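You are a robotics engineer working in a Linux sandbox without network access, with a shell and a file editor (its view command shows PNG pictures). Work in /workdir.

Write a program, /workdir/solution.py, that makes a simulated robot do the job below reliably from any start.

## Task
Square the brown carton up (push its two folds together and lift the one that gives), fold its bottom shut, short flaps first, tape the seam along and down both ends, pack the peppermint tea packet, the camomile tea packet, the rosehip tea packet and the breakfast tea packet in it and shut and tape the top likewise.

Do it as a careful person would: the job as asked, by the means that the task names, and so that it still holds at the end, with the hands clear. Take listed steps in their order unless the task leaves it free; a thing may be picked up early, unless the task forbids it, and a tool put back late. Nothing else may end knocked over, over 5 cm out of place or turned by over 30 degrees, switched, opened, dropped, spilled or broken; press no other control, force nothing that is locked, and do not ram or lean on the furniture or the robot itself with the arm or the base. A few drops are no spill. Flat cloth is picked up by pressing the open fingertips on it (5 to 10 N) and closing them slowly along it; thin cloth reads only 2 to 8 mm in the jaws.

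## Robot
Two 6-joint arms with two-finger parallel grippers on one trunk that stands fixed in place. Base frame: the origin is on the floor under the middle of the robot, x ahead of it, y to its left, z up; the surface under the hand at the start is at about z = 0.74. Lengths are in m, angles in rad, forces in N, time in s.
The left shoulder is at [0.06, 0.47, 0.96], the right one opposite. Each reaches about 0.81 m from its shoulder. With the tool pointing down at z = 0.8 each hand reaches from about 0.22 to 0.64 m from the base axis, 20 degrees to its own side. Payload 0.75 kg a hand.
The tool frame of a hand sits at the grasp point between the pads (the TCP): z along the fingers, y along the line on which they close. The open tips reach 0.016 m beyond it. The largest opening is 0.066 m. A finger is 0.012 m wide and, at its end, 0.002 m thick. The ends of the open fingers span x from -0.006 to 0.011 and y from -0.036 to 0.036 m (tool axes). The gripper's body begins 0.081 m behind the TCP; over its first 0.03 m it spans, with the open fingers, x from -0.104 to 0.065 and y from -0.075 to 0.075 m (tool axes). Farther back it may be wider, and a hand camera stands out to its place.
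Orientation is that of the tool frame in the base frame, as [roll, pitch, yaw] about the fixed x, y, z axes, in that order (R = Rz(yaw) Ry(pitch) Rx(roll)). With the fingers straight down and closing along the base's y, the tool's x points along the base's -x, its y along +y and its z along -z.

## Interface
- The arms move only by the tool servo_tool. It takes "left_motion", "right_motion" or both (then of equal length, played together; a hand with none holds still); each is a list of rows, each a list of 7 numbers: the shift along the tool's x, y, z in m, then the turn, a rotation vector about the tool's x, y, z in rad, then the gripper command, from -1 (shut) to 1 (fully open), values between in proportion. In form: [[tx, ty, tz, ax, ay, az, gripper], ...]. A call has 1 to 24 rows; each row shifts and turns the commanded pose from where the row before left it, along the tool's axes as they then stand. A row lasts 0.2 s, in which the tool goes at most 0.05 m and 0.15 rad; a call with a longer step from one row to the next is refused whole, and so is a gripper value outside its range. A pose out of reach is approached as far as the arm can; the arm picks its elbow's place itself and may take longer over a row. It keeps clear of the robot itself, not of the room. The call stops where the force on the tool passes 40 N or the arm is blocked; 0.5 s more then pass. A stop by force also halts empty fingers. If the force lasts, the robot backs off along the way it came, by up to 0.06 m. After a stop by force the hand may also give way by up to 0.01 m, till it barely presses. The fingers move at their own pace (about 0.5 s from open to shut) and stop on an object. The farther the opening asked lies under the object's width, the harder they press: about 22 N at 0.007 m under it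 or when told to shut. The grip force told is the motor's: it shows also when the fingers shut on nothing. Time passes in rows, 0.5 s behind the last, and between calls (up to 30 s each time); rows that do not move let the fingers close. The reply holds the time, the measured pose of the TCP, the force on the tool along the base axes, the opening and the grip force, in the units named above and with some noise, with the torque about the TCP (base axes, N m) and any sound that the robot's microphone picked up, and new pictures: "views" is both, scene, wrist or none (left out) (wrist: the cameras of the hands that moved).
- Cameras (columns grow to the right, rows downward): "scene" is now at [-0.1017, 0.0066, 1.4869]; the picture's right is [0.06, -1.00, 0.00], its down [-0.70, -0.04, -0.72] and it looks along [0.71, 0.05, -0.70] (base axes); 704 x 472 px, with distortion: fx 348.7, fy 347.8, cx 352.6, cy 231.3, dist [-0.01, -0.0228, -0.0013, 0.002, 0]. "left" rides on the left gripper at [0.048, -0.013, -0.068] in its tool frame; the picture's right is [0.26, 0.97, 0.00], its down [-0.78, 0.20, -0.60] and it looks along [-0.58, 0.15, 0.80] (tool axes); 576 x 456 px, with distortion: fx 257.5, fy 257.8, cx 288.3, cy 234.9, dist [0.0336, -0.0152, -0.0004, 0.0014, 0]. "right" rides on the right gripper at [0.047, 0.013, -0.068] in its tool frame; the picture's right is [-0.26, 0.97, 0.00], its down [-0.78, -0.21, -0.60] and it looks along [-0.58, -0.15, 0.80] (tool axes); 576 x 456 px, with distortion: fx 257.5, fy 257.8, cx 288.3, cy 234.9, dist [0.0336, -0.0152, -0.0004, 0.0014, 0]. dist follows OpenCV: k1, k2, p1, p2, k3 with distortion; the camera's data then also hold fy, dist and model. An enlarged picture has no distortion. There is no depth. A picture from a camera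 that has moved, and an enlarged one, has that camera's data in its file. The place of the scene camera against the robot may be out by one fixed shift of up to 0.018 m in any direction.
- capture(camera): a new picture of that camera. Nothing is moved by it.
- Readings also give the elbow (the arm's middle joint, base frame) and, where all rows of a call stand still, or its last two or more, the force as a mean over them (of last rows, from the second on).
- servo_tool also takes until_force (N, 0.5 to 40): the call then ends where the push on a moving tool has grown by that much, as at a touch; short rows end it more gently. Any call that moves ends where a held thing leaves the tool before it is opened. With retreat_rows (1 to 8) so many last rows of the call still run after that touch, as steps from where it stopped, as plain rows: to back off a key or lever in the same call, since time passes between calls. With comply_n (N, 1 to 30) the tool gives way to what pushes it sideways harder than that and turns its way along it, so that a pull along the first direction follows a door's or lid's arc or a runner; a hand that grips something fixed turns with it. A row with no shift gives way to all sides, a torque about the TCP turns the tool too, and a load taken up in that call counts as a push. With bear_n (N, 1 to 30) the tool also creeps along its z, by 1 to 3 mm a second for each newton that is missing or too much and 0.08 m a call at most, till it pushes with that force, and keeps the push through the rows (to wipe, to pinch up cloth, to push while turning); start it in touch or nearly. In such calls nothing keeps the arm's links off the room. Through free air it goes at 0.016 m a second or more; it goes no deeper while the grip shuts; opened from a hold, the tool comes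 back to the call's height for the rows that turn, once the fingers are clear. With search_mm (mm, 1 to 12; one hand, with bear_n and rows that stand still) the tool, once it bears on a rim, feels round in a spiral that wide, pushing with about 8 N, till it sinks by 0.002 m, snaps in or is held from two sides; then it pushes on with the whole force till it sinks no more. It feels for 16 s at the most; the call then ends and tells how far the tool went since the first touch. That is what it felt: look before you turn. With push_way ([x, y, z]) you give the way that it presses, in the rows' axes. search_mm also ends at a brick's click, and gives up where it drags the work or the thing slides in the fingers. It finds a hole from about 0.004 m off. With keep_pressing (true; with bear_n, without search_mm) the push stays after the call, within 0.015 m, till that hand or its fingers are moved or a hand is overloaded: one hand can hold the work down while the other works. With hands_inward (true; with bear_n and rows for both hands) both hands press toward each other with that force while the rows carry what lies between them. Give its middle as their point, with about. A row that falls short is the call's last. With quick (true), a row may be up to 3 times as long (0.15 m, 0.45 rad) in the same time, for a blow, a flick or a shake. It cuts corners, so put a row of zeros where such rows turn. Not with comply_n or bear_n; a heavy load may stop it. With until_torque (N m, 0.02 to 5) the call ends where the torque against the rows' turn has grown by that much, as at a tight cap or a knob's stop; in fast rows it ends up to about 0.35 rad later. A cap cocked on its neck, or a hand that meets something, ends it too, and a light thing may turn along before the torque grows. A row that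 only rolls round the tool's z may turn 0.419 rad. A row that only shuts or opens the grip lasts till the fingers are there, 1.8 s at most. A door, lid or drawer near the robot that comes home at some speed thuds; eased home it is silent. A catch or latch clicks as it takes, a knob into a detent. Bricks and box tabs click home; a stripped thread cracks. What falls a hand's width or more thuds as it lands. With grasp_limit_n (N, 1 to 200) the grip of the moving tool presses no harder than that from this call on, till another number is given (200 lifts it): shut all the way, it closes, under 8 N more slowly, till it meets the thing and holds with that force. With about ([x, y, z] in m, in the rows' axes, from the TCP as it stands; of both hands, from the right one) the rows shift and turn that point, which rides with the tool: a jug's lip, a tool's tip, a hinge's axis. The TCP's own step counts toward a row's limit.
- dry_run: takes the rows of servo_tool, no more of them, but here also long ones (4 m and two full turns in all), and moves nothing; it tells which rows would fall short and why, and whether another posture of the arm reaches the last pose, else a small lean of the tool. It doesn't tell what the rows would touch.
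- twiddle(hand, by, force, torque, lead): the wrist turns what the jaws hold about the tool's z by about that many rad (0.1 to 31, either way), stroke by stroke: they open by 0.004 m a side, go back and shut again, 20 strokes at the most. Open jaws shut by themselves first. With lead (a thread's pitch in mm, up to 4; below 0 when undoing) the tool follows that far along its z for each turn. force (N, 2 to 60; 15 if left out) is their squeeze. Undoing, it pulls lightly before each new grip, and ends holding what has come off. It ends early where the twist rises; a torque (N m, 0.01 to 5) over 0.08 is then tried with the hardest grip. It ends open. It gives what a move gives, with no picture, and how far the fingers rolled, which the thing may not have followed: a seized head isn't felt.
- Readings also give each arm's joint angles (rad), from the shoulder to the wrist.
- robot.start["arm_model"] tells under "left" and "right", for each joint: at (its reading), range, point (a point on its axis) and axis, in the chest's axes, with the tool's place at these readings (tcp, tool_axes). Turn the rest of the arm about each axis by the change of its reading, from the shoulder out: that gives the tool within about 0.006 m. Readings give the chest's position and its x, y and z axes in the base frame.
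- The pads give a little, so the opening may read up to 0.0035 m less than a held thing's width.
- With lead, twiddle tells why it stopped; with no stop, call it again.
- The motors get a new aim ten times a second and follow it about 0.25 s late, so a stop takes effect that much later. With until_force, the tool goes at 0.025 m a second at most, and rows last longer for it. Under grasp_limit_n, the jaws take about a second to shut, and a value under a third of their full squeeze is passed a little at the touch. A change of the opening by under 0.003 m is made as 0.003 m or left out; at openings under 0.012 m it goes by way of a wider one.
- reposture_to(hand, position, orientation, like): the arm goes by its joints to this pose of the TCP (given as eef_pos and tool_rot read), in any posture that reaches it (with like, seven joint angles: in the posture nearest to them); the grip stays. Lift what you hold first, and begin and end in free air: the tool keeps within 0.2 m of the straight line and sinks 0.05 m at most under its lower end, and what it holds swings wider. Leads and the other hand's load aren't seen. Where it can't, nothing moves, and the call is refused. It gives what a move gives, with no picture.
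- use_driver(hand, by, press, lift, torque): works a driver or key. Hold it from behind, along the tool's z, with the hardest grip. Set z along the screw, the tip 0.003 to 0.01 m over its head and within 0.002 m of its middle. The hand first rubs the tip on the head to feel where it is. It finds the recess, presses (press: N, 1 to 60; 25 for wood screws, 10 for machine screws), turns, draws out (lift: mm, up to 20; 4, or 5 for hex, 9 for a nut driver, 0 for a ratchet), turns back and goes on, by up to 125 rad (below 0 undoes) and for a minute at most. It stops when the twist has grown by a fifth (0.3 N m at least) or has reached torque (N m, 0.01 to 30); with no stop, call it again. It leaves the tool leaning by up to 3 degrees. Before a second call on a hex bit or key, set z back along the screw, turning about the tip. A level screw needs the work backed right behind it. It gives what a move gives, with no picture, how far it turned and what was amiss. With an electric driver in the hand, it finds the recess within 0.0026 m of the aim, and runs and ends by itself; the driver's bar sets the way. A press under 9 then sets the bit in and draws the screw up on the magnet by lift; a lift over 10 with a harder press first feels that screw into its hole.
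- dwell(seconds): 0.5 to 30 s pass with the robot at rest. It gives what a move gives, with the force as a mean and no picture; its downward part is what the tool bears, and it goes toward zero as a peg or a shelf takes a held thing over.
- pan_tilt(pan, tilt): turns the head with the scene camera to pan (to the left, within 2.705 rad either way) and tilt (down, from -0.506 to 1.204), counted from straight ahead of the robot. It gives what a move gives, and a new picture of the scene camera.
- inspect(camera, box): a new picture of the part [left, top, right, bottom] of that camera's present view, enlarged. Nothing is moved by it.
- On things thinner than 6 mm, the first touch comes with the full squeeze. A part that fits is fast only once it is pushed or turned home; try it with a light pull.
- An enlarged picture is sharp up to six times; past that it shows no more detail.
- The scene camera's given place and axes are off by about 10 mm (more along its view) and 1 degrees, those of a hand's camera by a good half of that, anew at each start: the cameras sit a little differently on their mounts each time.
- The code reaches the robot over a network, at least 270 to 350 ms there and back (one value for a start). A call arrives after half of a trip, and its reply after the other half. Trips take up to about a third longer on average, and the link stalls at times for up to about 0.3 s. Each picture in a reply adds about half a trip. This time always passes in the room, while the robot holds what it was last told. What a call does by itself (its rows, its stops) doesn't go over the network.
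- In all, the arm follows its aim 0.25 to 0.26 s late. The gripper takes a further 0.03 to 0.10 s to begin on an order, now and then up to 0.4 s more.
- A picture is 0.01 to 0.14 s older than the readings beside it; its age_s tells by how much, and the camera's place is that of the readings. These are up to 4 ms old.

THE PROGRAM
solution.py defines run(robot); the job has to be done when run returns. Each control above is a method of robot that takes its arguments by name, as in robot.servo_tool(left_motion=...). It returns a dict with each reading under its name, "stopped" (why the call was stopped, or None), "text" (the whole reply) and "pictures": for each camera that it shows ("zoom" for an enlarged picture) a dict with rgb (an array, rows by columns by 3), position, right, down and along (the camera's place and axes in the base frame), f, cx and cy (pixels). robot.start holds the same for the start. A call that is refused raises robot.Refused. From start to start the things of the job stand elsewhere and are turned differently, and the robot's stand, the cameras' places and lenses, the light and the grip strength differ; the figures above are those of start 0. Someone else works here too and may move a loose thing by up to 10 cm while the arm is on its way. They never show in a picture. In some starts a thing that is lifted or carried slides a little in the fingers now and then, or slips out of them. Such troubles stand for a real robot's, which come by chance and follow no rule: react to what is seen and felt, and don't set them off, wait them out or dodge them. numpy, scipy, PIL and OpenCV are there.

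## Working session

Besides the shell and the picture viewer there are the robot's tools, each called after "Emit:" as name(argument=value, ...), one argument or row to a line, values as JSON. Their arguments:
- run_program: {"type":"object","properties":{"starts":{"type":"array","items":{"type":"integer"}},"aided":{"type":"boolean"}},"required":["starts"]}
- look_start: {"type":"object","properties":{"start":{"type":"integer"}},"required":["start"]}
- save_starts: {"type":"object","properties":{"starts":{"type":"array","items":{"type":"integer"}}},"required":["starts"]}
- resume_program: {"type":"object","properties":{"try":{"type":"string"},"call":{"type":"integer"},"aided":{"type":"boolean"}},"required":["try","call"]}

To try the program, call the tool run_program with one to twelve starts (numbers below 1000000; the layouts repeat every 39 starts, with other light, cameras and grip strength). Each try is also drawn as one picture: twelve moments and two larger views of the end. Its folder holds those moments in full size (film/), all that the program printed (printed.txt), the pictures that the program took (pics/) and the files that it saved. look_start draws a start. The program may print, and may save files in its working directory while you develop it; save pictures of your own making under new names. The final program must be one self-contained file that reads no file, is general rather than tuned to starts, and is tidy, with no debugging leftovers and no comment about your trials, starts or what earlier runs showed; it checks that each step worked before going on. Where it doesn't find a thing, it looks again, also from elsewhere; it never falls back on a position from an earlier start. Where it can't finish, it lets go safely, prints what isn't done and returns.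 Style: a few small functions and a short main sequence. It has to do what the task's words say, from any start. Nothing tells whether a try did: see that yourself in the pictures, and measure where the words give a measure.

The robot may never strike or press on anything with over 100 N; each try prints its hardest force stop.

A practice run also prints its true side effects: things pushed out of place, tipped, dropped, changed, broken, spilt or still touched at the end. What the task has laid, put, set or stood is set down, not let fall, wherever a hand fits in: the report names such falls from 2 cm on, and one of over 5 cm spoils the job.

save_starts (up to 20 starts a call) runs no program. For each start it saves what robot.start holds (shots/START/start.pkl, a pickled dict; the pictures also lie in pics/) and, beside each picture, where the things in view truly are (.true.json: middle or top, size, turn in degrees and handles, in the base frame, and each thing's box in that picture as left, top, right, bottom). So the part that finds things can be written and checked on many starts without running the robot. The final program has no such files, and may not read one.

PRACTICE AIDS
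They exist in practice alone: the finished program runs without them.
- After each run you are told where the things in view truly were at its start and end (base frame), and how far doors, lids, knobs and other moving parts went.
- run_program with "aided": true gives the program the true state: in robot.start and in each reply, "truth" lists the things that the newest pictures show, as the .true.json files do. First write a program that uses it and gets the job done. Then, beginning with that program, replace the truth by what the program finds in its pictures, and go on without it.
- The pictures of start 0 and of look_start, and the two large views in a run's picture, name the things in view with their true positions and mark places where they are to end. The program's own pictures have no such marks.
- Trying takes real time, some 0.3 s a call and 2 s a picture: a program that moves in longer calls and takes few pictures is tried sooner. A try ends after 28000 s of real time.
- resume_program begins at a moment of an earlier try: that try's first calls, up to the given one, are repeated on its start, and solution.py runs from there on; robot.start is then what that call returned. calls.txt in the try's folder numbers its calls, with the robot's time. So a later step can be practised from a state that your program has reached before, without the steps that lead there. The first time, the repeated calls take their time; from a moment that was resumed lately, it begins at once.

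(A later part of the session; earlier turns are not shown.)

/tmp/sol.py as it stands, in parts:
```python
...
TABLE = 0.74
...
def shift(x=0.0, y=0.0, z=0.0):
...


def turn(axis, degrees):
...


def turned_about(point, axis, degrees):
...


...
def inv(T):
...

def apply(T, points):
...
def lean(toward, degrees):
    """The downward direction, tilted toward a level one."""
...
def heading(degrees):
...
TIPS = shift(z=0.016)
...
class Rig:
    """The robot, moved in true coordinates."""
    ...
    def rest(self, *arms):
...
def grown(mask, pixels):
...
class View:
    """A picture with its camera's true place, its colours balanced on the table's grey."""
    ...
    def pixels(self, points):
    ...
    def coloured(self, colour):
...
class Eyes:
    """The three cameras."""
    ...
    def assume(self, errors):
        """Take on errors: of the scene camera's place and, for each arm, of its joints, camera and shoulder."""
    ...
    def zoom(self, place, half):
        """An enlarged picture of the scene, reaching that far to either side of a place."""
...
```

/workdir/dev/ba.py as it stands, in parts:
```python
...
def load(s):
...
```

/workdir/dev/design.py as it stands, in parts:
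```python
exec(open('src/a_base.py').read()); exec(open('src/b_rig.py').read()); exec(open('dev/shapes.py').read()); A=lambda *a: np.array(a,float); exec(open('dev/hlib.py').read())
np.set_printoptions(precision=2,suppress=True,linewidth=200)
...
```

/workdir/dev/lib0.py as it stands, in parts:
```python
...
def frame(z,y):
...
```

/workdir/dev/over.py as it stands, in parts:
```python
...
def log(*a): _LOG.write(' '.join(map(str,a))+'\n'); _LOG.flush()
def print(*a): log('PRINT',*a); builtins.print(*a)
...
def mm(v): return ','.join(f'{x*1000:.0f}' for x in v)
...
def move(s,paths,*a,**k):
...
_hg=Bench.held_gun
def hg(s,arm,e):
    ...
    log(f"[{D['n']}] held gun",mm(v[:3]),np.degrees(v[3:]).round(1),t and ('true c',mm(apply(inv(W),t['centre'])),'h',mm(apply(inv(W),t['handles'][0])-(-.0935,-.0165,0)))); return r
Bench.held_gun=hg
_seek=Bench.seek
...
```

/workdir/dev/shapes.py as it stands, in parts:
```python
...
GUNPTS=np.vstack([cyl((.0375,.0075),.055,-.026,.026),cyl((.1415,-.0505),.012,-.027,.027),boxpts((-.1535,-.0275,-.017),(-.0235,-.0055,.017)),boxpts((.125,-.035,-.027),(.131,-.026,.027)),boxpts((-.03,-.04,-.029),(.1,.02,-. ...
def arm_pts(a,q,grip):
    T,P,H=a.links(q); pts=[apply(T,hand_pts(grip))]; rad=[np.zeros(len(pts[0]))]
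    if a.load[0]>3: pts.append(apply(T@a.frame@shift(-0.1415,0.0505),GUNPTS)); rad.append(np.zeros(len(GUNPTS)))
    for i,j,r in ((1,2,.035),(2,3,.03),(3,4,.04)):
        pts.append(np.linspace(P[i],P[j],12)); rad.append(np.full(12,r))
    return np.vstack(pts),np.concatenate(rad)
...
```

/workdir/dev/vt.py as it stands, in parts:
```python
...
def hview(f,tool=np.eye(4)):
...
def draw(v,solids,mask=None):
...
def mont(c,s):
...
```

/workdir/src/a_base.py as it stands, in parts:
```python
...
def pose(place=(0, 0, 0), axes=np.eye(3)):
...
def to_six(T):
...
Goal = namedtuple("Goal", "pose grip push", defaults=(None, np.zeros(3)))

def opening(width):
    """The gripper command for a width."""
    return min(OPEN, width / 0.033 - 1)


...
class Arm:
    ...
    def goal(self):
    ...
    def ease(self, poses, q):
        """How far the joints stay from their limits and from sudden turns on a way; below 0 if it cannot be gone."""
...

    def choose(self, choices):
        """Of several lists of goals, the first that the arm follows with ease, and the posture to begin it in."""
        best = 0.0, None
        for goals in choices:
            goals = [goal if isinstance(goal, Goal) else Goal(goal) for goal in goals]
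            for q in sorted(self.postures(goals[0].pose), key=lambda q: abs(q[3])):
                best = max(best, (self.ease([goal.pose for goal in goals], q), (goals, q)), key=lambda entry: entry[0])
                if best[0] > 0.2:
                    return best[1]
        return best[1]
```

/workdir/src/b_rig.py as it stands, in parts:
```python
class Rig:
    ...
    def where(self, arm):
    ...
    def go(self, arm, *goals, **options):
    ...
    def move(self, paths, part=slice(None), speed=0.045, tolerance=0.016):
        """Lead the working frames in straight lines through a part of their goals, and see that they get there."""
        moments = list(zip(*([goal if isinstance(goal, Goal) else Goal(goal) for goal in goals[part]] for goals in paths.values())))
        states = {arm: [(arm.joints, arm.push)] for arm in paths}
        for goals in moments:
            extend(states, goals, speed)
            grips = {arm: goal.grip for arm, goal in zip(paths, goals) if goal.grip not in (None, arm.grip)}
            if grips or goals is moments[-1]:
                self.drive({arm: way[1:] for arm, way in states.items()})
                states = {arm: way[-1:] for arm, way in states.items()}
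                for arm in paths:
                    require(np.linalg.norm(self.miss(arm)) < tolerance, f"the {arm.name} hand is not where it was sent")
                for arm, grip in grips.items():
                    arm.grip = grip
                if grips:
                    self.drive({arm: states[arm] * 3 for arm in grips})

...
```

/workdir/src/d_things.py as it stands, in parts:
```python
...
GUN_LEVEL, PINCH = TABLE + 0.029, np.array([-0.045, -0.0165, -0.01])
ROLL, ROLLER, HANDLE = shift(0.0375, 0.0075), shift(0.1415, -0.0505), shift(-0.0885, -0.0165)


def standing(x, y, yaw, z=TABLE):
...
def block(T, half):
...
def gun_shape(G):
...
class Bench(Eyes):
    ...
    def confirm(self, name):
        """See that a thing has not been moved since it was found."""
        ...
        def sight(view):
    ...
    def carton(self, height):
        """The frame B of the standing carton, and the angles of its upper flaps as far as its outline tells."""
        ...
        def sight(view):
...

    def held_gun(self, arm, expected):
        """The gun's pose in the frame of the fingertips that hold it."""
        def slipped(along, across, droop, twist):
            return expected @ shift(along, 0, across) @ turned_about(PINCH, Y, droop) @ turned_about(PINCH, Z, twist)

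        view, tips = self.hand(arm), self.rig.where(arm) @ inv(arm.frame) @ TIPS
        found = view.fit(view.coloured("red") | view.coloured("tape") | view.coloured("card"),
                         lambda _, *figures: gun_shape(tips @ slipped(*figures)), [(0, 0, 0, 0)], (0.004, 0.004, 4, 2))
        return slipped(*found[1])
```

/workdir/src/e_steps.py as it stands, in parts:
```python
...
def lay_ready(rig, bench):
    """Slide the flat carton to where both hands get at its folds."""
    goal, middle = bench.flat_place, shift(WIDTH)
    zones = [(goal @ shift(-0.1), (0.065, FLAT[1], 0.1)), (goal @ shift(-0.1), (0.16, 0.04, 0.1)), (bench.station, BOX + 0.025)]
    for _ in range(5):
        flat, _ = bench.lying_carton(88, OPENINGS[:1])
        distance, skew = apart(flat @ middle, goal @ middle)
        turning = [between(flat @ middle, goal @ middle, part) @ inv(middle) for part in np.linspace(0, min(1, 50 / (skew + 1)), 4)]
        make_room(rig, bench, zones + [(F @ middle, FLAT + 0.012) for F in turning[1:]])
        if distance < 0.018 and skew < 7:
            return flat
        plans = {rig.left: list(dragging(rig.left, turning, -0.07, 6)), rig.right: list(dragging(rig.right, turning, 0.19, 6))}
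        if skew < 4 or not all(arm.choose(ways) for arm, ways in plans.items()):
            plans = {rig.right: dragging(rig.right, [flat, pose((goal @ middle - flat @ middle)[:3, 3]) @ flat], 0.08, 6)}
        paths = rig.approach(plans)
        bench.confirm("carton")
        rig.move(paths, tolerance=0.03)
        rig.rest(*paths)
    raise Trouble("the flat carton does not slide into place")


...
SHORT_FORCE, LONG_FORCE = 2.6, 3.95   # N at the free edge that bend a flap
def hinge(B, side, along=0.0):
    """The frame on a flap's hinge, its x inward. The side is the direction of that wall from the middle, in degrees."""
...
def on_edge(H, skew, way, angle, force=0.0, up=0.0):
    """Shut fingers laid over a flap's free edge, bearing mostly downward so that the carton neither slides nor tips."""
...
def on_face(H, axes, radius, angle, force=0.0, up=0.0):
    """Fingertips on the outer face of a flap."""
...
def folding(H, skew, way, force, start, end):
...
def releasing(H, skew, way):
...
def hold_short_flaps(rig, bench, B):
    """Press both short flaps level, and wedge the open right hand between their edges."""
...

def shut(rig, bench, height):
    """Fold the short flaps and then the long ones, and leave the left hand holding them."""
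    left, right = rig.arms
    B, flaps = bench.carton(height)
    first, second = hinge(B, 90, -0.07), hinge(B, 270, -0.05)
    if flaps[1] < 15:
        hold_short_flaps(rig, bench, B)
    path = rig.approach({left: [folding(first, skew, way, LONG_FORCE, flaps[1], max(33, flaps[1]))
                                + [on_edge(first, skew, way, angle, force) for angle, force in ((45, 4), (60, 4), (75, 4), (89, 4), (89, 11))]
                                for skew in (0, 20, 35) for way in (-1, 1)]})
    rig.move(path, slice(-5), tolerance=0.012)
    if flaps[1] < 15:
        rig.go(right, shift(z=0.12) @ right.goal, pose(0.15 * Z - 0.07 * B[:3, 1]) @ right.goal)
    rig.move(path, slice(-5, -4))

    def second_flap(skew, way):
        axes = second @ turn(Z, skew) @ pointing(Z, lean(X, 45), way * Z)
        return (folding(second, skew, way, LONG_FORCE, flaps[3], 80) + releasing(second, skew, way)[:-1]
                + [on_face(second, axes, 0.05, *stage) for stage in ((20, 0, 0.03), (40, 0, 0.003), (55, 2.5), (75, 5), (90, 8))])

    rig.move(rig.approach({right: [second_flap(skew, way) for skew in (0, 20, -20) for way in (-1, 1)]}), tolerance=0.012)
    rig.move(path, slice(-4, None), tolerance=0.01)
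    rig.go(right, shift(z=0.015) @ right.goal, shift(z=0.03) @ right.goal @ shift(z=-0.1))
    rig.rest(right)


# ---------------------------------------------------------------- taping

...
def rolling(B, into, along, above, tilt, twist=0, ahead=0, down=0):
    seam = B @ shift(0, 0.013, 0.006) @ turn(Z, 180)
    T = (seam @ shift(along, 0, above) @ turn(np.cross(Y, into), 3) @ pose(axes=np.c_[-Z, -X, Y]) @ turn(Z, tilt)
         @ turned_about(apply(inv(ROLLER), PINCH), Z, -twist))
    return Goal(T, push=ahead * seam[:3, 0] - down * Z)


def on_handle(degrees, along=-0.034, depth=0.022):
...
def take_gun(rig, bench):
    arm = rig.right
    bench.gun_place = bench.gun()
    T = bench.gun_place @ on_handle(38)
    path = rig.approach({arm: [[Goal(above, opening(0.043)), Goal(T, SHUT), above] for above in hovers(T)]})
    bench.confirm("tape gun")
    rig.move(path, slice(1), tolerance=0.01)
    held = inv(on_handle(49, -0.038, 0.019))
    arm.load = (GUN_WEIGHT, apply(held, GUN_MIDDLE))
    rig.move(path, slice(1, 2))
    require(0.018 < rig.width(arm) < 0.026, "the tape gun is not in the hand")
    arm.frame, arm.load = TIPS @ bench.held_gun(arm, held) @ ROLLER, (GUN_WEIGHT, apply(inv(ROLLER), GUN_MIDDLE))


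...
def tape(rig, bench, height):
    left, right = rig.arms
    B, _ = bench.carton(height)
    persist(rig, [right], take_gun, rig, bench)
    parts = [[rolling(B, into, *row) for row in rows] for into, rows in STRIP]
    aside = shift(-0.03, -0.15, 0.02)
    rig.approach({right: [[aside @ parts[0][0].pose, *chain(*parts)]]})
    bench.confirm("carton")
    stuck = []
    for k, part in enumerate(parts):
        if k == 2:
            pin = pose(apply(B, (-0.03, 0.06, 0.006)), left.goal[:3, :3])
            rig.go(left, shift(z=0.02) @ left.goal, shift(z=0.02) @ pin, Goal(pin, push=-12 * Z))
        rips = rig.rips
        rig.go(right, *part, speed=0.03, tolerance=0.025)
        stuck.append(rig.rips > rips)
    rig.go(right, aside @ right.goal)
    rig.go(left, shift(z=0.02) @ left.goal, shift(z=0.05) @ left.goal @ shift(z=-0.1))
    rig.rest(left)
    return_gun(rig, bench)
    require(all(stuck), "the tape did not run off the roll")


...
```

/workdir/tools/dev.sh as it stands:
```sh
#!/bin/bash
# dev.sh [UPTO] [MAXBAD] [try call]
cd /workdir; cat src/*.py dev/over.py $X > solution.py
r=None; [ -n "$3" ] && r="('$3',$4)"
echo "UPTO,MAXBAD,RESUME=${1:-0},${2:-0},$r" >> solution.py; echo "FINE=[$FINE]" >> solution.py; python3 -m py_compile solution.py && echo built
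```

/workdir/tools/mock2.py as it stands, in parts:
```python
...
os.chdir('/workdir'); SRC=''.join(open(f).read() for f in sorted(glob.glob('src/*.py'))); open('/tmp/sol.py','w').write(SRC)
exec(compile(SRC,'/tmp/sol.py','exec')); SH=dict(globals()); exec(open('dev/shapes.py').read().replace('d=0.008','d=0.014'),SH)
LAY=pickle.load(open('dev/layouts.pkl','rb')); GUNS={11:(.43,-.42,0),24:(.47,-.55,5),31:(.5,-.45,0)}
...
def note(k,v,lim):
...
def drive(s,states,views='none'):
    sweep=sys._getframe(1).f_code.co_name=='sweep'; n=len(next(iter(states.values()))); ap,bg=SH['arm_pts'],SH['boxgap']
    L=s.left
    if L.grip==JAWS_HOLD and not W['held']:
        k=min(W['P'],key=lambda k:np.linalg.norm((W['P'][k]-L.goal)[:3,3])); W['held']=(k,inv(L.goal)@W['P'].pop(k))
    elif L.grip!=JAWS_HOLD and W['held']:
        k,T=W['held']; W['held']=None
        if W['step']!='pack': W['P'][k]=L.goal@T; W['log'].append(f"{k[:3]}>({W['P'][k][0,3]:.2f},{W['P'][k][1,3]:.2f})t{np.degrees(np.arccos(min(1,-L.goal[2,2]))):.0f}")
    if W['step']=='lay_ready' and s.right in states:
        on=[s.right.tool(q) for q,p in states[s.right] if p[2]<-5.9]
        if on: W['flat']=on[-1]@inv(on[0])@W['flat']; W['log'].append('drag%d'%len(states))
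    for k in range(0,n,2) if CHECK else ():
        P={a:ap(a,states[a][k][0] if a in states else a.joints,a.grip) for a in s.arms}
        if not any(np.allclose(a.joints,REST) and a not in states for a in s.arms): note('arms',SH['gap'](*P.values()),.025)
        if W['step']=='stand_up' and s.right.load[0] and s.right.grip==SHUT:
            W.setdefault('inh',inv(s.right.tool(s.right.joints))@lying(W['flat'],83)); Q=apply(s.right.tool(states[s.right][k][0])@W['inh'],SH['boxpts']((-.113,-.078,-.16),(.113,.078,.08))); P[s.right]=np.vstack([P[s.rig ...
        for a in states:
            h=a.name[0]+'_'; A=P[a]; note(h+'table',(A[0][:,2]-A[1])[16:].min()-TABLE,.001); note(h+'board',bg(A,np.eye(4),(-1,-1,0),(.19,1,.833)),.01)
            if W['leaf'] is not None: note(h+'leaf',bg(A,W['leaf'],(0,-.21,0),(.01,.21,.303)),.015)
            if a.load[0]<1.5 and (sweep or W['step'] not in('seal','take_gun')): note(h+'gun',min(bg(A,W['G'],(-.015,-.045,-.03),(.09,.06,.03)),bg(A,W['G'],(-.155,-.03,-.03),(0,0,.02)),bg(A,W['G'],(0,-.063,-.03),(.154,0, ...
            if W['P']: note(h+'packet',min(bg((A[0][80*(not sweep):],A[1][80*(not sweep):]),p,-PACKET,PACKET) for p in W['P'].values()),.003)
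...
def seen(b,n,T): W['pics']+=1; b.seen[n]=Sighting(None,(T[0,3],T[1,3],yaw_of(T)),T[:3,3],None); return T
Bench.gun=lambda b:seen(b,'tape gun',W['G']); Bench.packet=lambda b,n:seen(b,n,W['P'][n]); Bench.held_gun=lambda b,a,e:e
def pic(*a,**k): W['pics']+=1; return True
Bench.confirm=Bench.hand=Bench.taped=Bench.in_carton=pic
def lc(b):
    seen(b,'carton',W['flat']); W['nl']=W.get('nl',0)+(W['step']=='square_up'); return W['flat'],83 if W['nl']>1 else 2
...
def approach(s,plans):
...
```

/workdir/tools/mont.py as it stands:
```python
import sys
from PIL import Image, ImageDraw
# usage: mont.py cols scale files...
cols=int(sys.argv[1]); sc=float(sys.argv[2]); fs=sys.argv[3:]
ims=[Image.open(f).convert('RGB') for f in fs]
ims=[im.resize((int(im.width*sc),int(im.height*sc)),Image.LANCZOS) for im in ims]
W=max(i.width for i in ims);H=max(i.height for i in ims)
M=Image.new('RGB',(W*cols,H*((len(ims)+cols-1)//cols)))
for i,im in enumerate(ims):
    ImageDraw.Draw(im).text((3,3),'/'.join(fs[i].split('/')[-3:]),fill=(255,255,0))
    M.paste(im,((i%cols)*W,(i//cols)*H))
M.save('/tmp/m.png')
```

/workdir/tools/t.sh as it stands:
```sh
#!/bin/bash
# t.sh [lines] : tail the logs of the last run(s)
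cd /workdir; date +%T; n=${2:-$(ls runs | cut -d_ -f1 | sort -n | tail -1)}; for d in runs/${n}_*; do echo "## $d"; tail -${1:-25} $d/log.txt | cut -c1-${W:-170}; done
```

View /tmp/m.png

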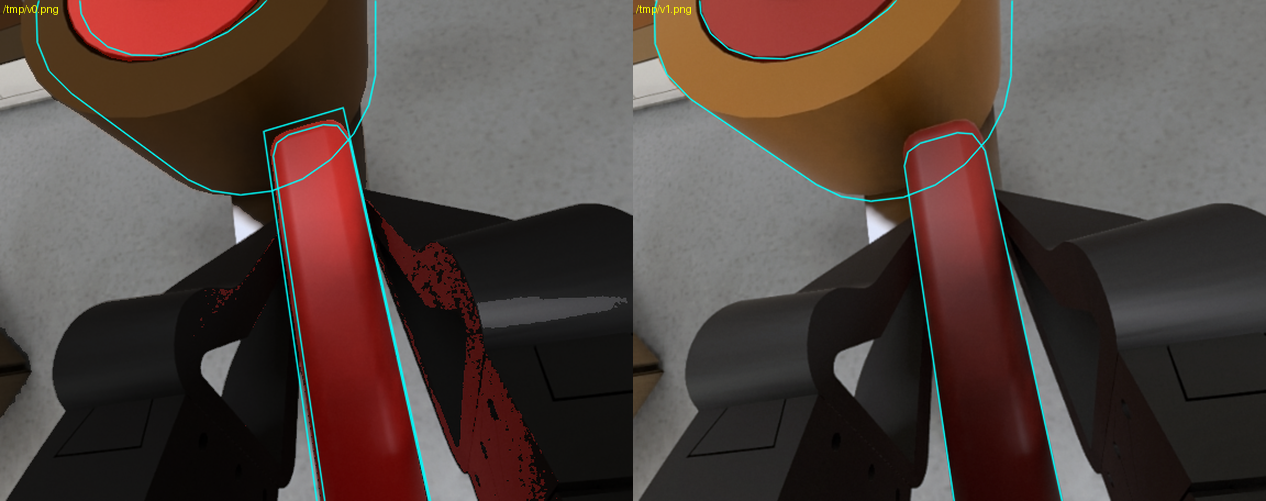

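```bash
cd /workdir && cat > /tmp/g.py <<'EOF'
exec(open('dev/vt.py').read())
V=[hview('runs/054_start0/pics/185_right.png')]; E=TIPS@inv(on_handle(49,-.038,.019))
c=pickle.load(open('dev/cal28.pkl','rb')); e,g=(c['e'],c['greys']) if isinstance(c,dict) else c
class Rb: start=pickle.load(open('shots/28/start.pkl','rb'))
rig=Rig(Rb); ey=Eyes(rig); ey.assume(e)
for f in ('039_start28/pics/131','039_start28/pics/132','044_start28/pics/137'): V.append(View(load(f'runs/{f}_right.png'),rig.right.mount,g['right']))
def shp(G,m):
    r,hub,hz,cx,cy,R,hw,hy=m
    ball=[r*turn(Z,a)[:3,:3]@lean(X,b) for a in range(0,360,45) for b in (0,30,60,90,120)]
    H=(np.array(list(product((-1,1),repeat=3)))*(np.array([.065,hy,.017])-r))[:,None]+ball
    C=G@shift(cx,cy); ring=np.array([heading(a) for a in range(0,360,10)])
    return [apply(G@HANDLE,H.reshape(-1,3)),apply(C,hub*ring+hz*Z),apply(C,np.r_[R*ring+hw*Z,R*ring-hw*Z])]
sl=lambda a,c,d,t,s=0:E@shift(a,s,c)@turned_about(PINCH,Y,d)@turned_about(PINCH,Z,t)
PT=[]
for v in V:
    red=cv2.morphologyEx((v.coloured('red')&(v.value*v.saturation>.2)).astype(np.uint8),cv2.MORPH_OPEN,np.ones((5,5)))
    o=sorted(cv2.findContours(red,cv2.RETR_EXTERNAL,cv2.CHAIN_APPROX_NONE)[0],key=cv2.contourArea)[::-1][:2]
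    roll=cv2.morphologyEx((v.coloured('tape')|v.coloured('card')).astype(np.uint8),cv2.MORPH_OPEN,np.ones((5,5)))
    q=max(cv2.findContours(roll,cv2.RETR_EXTERNAL,cv2.CHAIN_APPROX_NONE)[0],key=cv2.contourArea)[:,0]; q=q[grown(v.plain,3)[q[:,1],q[:,0]]&(q[:,1]<170)]
    PT.append([p[(p[:,1]>2)&(p[:,1]<450)][::6].astype(float) for p in (o[0][:,0],o[1][:,0],q)])
m0=np.array([.006,.038,.026,.0375,.0075,.055,.026,.011]); ms=np.array([.003,.003,.003,.003,.003,.002,.002,.0002]); ps=np.array([.01,.01,6,4,.001])
def res(x):
    r=[(x[:8]-m0)/ms]
    for v,P,p in zip(V,PT,x[8:].reshape(-1,5)):
        for S,Q in zip(shp(sl(*p),x[:8]),P):
            if len(S)>100: S=S.reshape(2,-1,3); S=np.vstack([S[0]*k+S[1]*(1-k) for k in np.linspace(0,.7,8)])
            h=cv2.convexHull(v.pixels(S).astype(np.float32)); r.append([cv2.pointPolygonTest(h,tuple(q),True)-.5 for q in Q])
        r.append(p/ps)
    return np.concatenate(r)
sc=np.r_[ms,np.tile(ps,len(V))]; x0=np.r_[m0,np.zeros(5*len(V))]
s=least_squares(lambda y:res(x0+(y-1)*sc),np.ones(len(sc)),diff_step=.02,loss='soft_l1',max_nfev=30); x=x0+(s.x-1)*sc
print(x[:8]*1000,'\n',x[8:].reshape(-1,5)*[1e3,1e3,1,1,1e3],np.abs(s.fun).mean())
for v,p in zip(V,x[8:].reshape(-1,5)): draw(v,shp(sl(*p),x[:8]))
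mont(4,.6)
EOF
python3 /tmp/g.py; grep "gun:" runs/039_start28/log.txt | head -4
```

```text
[ 3.893 26.196 35.66   8.957  1.836 39.914 35.956  9.752] 
 [[ -3.57    5.195  -1.658  -0.208  -0.326]
 [  2.079   1.434 -12.774  -0.55   -0.542]
 [  0.015  -0.35   -3.292  -1.966   0.505]
 [  6.396  -3.445 -15.764  -7.106   1.778]] 3.0642490027168687
   gun: c [-4.3  3.9  0.4] h [-3.9  3.5  1.8] [0.307, 0.125, 0.058] {} []
   gun: c [ 0.3 -1.8 -0.5] h [ 0.5 -4.1  0.7] [0.307, 0.125, 0.058] {} []
   gun: c [ 0.2 -3.  -0.8] h [ 0.5 -5.6 -0.1] [0.307, 0.125, 0.058] {} []
   gun: c [ 1.5 -2.3 -0.7] h [ 2.  -6.1  0.6] [0.307, 0.125, 0.058] {} []
```

View /tmp/m.png

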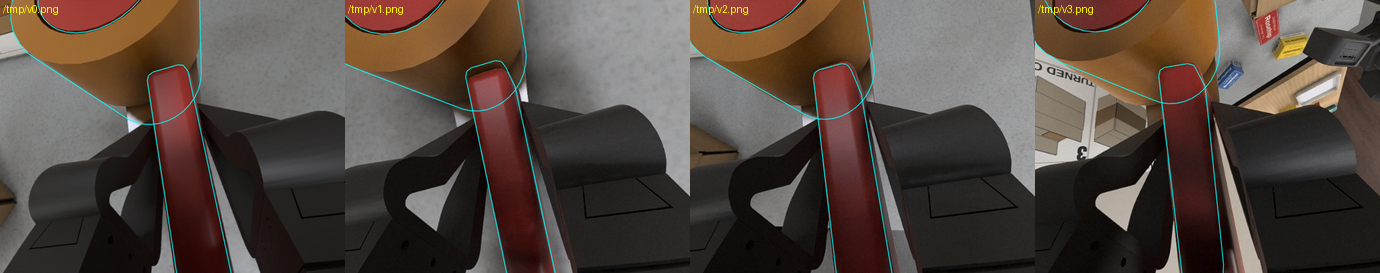

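```bash
cd /workdir && python3 - <<'EOF'
s=open('src/d_things.py').read()
a=s.index("    def held_gun(")
s=s[:a]+'''    def held_gun(self, expected):
        """The pose of the gun, held with its nose down, after it has settled between the fingers."""
        def slipped(along, across, droop):
            return expected @ shift(along, 0, across) @ turned_about(ROLL[:3, 3], Y, droop)

        def shape(_, *figures):
            return gun_shape(slipped(*figures)) + [block(slipped(*figures) @ LEAD, (0.03, 0.008, 0.024))]

        view = self.zoom(expected[:3, 3], 0.27)
        return slipped(*view.sight(view.coloured("red") | view.coloured("tape"), shape, [(0, 0, 0)], (0.006, 0.006, 4)).figures)


'''
s=s.replace("shift(-0.0885, -0.0165)\n","shift(-0.0885, -0.0165)\nLEAD = ROLLER @ turn(Z, -30) @ shift(-0.02)     # the tape between the roll and the roller\n")
open('src/d_things.py','w').write(s)
s=open('src/a_base.py').read()
s=s.replace('''    def choose(self, choices):
        """Of several lists of goals, the first that the arm follows with ease, and the posture to begin it in."""''','''    def onward(self, choices):
        """Of several lists of goals, the first that the arm follows with ease from where it is."""
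        return max(map(as_goals, choices), key=lambda goals: min(0.2, self.ease([self.goal, *(goal.pose for goal in goals)], self.joints)))

    def choose(self, choices):
        """Of several lists of goals, the first that the arm follows with ease, and the posture to begin it in."""''')
s=s.replace('''        for goals in choices:
            goals = [goal if isinstance(goal, Goal) else Goal(goal) for goal in goals]
''','''        for goals in map(as_goals, choices):
''')
s=s.replace('''def opening(''','''def as_goals(goals):
    return [goal if isinstance(goal, Goal) else Goal(goal) for goal in goals]


def opening(''')
open('src/a_base.py','w').write(s)
s=open('src/b_rig.py').read()
s=s.replace("[goal if isinstance(goal, Goal) else Goal(goal) for goal in goals[part]]","as_goals(goals[part])")
open('src/b_rig.py','w').write(s)
s=open('src/e_steps.py').read()
s=s.replace("    rig.move(path, slice(-5, -4))\n","").replace("rig.move(path, slice(-4, None), tolerance=0.01)","rig.move(path, slice(-5, None), tolerance=0.01)")
s=s.replace("TIPS @ bench.held_gun(arm, held) @ ROLLER","TIPS @ held @ ROLLER")
s=s.replace('''    bench.confirm("carton")
    stuck = []''','''    roller = rig.where(right)
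    right.frame = right.frame @ inv(roller) @ bench.held_gun(roller @ inv(ROLLER)) @ ROLLER
    bench.confirm("carton")
    stuck = []''')
s=s.replace('''            pin = pose(apply(B, (-0.03, 0.06, 0.006)), left.goal[:3, :3])
            rig.go(left, shift(z=0.02) @ left.goal, shift(z=0.02) @ pin, Goal(pin, push=-12 * Z))
''','''            rig.go(left, *pinning[:3])
''').replace('''    rig.go(left, shift(z=0.02) @ left.goal, shift(z=0.05) @ left.goal @ shift(z=-0.1))
''','''    rig.go(left, *pinning[3:])
''').replace('''    stuck = []
''','''    pins = [B @ shift(-0.03, 0.06, 0.006) @ turn(Z, skew) @ pose(axes=(inv(B) @ left.goal)[:3, :3]) for skew in (0, 15, 30)]
    pinning = left.onward([shift(z=0.02) @ left.goal, shift(z=0.02) @ T, Goal(T, push=-12 * Z),
                           shift(-0.01, 0.01, 0.02) @ T, shift(-0.03, 0.08, 0.1) @ T] for T in pins)
    stuck = []
''')
s=s.replace("shift(0, 0.013, 0.006)","shift(0, 0.016, 0.0065)").replace("turn(np.cross(Y, into), 3)","turn(np.cross(Y, into), 4)")
open('src/e_steps.py','w').write(s)
s=open('dev/over.py').read()
a=s.index("def hg("); b=s.index("Bench.held_gun=hg")
s=s[:a]+'''def hg(s,e):
    W=_hg(s,e); v=to_six(inv(e)@W); t=D['new'].get('red tape gun')
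    log(f"[{D['n']}] held gun",mm(v[:3]),np.degrees(v[3:]).round(1),t and ('true c',mm(apply(inv(W),t['centre'])),'h',mm(apply(inv(W),t['handles'][0])-(-.0935,-.0165,0)))); return W
'''+s[b:]
open('dev/over.py','w').write(s)
EOF
tools/dev.sh 0 0 054_start0 122
```

```text
built
```

Emit:
resume_program(
  try="054_start0",
  call=122,
  aided=true,
)

```text
start 0: the program ran to its end; ended at 369 s after 12 calls; force stops 1, the hardest at 40 N; side effects: tea carton back bottom is still touched; tea carton front bottom is still touched; picture: runs/055_start0/film.png
truly, at the start (base frame, m): brown carton middle [0.467, -0.092, 0.742], turned -96.0 degrees; peppermint tea packet middle [0.298, 0.058, 0.759], turned 175.0 degrees; brown carton inside top [0.425, -0.088, 0.818], turned -96.0 degrees; camomile tea packet middle [0.345, 0.256, 0.759], turned -179.0 degrees; rosehip tea packet middle [0.473, 0.135, 0.759], turned 41.0 degrees; breakfast tea packet middle [0.472, 0.24, 0.759], turned -158.0 degrees; brown carton left bottom flap middle [0.388, -0.049, 0.748], turned to 0.0 degrees (shut 90.0, open 0.0); brown carton front bottom flap middle [0.381, -0.083, 0.742], turned to 0.0 degrees (shut 90.0, open 0.0); brown carton left wall middle [0.47, -0.057, 0.748], turned to 2.0 degrees (shut 90.0, open 0.0); brown carton back bottom flap middle [0.365, -0.232, 0.751], turned to 0.0 degrees (shut 90.0, open 0.0); brown carton left top flap middle [0.552, -0.066, 0.748], turned to 0.0 degrees (shut 90.0, open 0.0); brown carton back wall middle [0.451, -0.241, 0.751], turned to 178.0 degrees (shut 90.0, open 0.0); brown carton front top flap middle [0.552, -0.101, 0.742], turned to 0.0 degrees (shut 90.0, open 0.0)
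truly, at the end (base frame, m): brown carton middle [0.453, -0.033, 0.86], turned 147.0 degrees; peppermint tea packet middle [0.363, 0.358, 0.759], turned -135.0 degrees; brown carton inside top [0.412, -0.096, 0.904], turned 147.0 degrees; camomile tea packet middle [0.345, 0.256, 0.759], turned -179.0 degrees; rosehip tea packet middle [0.453, 0.326, 0.759], turned 45.0 degrees; breakfast tea packet middle [0.488, 0.255, 0.759], turned -135.0 degrees; brown carton back bottom flap middle [0.376, -0.152, 0.949], turned to 14.2 degrees (shut 90.0, open 0.0); brown carton right bottom flap middle [0.35, -0.056, 0.912], turned to 81.5 degrees (shut 90.0, open 0.0); brown carton front bottom flap middle [0.447, -0.041, 0.945], turned to 19.5 degrees (shut 90.0, open 0.0); brown carton left bottom flap middle [0.475, -0.136, 0.912], turned to 81.7 degrees (shut 90.0, open 0.0); brown carton right wall middle [0.317, -0.037, 0.862], turned to 89.9 degrees (shut 90.0, open 0.0); brown carton back wall middle [0.37, -0.162, 0.864], turned to 90.1 degrees (shut 90.0, open 0.0); brown carton left wall middle [0.506, -0.158, 0.862], turned to 89.9 degrees (shut 90.0, open 0.0); brown carton right top flap middle [0.317, -0.039, 0.78], turned to 1.4 degrees (shut 90.0, open 0.0); brown carton left top flap middle [0.505, -0.16, 0.78], turned to -0.3 degrees (shut 90.0, open 0.0); brown carton front top flap middle [0.446, -0.044, 0.776], turned to 17.5 degrees (shut 90.0, open 0.0)
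truly, parts that move: brown carton left bottom flap turns from 90 (shut) to 0 (open) degrees: 0 at the start, 0 to 100 on the way, 81.7 at the end; brown carton front bottom flap turns from 90 (shut) to 0 (open) degrees: 0 at the start, -1.5 to 29.3 on the way, 19.5 at the end; brown carton left wall turns from 90 (shut) to 0 (open) degrees: 2 at the start, 2 to 135 on the way, 89.9 at the end; brown carton back bottom flap turns from 90 (shut) to 0 (open) degrees: 0 at the start, -1.5 to 14.2 on the way, 14.2 at the end; brown carton left top flap turns from 90 (shut) to 0 (open) degrees: 0 at the start, -0.3 to 0 on the way, -0.3 at the end; brown carton back wall turns from 90 (shut) to 0 (open) degrees: 178 at the start, 45 to 178 on the way, 90.1 at the end; brown carton front top flap turns from 90 (shut) to 0 (open) degrees: 0 at the start, -0.9 to 17.5 on the way, 17.5 at the end; brown carton right wall turns from 90 (shut) to 0 (open) degrees: 2 at the start, 2 to 135 on the way, 89.9 at the end
```

```bash
cd /workdir && tools/t.sh 120; head -3 runs/055*/calls.txt
```

```text
05:14:39
## runs/055_start0
=== 8 seal (0.908,) call 122 t=325.7
[123] see carton  387,-119,-40 (40, 0, 40, 0)  box 431,-63,864,140.0,t90 bw93 lb36
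[126] L1062/1050 r:374,-155,903 e=2,-2,1 w=66 F=1,-1,5 l:336,-74,909 e=-0,3,1 w=0 F=-0,-1,7 | box 433,-64,864,140.0,t90 bw92 lb96 lw88 rb91 rw88
[127] L1062/1052 r:364,-147,898 e=-0,-1,-0 w=66 F=2,1,4 | box 433,-64,864,140.0,t90 bw93 lb99 lw87 rb92 rw87
[128] L1062/1053 l:260,-11,1050 e=0,2,-1 w=0 F=1,-7,0 
[130] L1066 l:347,-56,979 e=3,6,1 w=0 F=-4,7,7 | box 432,-65,864,140.0,t90 bw93 fb29 lb100 lw87 rb93 rw87
[131] L1068 r:318,-198,1047 e=-2,2,-1 w=66 F=4,5,1 | box 431,-66,864,140.0,t90 bt2 bw93 fb29 lb90 lw87 rb80 rw87
[132] L1075 SWEEP right cross=True dq=[ 0.011 -0.012  0.01   0.005  0.012 -0.008] to [ 0.339 -0.212  2.218 -1.648 -0.804 -0.316]
   [133] >> ['stops so far: 1, the hardest at 40 N', 'stopped in row 24 (right hand): the force on the tool passed its limit at 40 N (the readings are from after the stop
[133] L1075 r:447,-139,989 e=0,0,0 w=0 F=0,0,3 | box 453,-32,860,147.0,t88 bb14 bw90 fb20 ft18 lb82 lw90 rb82 rw90
TROUBLE at [1368, 1250, 1075, 1310, 314, 272, 1297, 240]
Trouble('a move was stopped: stopped in row 24 (right hand): the force on the tool passed its limit at 40 N (the readings are from after the stop); the commanded pose is 
END 134
1 4.0 s servo_tool
2 5.1 s reposture_to
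3 6.3 s reposture_to
```

```bash
cd /workdir && python3 - <<'EOF'
s=open('src/e_steps.py').read()
a=s.index("def shut("); b=s.index("# ---------------------------------------------------------------- taping")
s=s[:a]+'''def shut(rig, bench, height):
    """Fold the long flaps onto the short ones, which must stay level meanwhile, and leave the left hand holding them."""
    left, right = rig.arms
    B, flaps = bench.carton(height)
    first, second = hinge(B, 90, -0.07), hinge(B, 270, -0.05)

    def first_flap(skew, way):
        axes = on_edge(first, skew, way, 89).pose
        return (folding(first, skew, way, LONG_FORCE, flaps[1], 78) + releasing(first, skew, way)[:-1]
                + [on_face(first, axes, 0.05, *stage) for stage in ((20, 0, 0.03), (40, 0, 0.003), (55, 2.5), (75, 5), (90, 10), (90, 0, 0.02))]
                + [on_edge(first, skew, way, 89, up=0.015), on_edge(first, skew, way, 89, 11)])

    if flaps[1] < 30:
        hold_short_flaps(rig, bench, B)
    path = rig.approach({left: [first_flap(skew, way) for skew in (30, 42) for way in (-1, 1)]})
    rig.move(path, slice(-11), tolerance=0.012)
    rig.move(path, slice(-11, -3), tolerance=0.012)
    if flaps[1] < 30:
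        rig.go(right, shift(z=0.12) @ right.goal, pose(0.15 * Z - 0.07 * B[:3, 1]) @ right.goal)
    rig.move(rig.approach({right: [folding(second, skew, way, LONG_FORCE, flaps[3], 89) + [on_edge(second, skew, way, 89, 11)]
                                   for skew in (0, 20, -20) for way in (-1, 1)]}), tolerance=0.012)
    rig.move(path, slice(-3, None), tolerance=0.012)
    rig.go(right, shift(z=0.015) @ right.goal, shift(z=0.04) @ right.goal @ shift(z=-0.1))
    rig.rest(right)


'''+s[b:]
s=s.replace("for skew in (0, 15, 30)]","for skew in (0, 15)]")
open('src/e_steps.py','w').write(s)
s=open('dev/shapes.py').read()
s=s.replace("apply(T@a.frame@shift(-0.1415,0.0505),GUNPTS)","apply(T@TIPS@inv(on_handle(49,-.038,.019)),GUNPTS)")
open('dev/shapes.py','w').write(s)
s=open('tools/mock2.py').read()
s=s.replace("Bench.held_gun=lambda b,a,e:e","Bench.held_gun=lambda b,e:e").replace("def lc(b):","def lc(b,*a):")
s=s.replace("note(h+'table',(A[0][:,2]-A[1])[16:].min()-TABLE,.001)","note(h+'table',(A[0][:,2]-A[1])[16:].min()-TABLE+.045*(a.load[0]>3 and not sweep),.001)")
open('tools/mock2.py','w').write(s)
EOF
python3 tools/mock2.py 0 12 28 2
```

```text
0 t=739 pics=69 x=8 cpu=7 ros>(0.46,0.33)t0 pep>(0.29,0.17)t0 drag2
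   seal:arms=6@1072 turn_ov:r_board=-2@1191
12 t=741 pics=71 x=16 cpu=7 cam>(0.38,0.34)t0 pep>(0.49,0.37)t0 bre>(0.52,0.44)t12 drag2
   seal:arms=6@1072
28 t=744 pics=71 x=14 cpu=6 bre>(0.49,0.41)t25 pep>(0.35,0.32)t0 ros>(0.40,0.42)t0 drag1
   seal:arms=6@1072 turn_ov:r_board=-2@1191
2 t=783 pics=79 x=8 cpu=7 cam>(0.29,0.15)t0 ros>(0.49,0.17)t25 bre>(0.38,0.23)t0 pep>(0.28,0.27)t0 drag1 drag2
   lay_rea:l_board=8@850 seal:arms=6@1072 seal:r_leaf=1@1144 turn_ov:r_board=-2@1191
```

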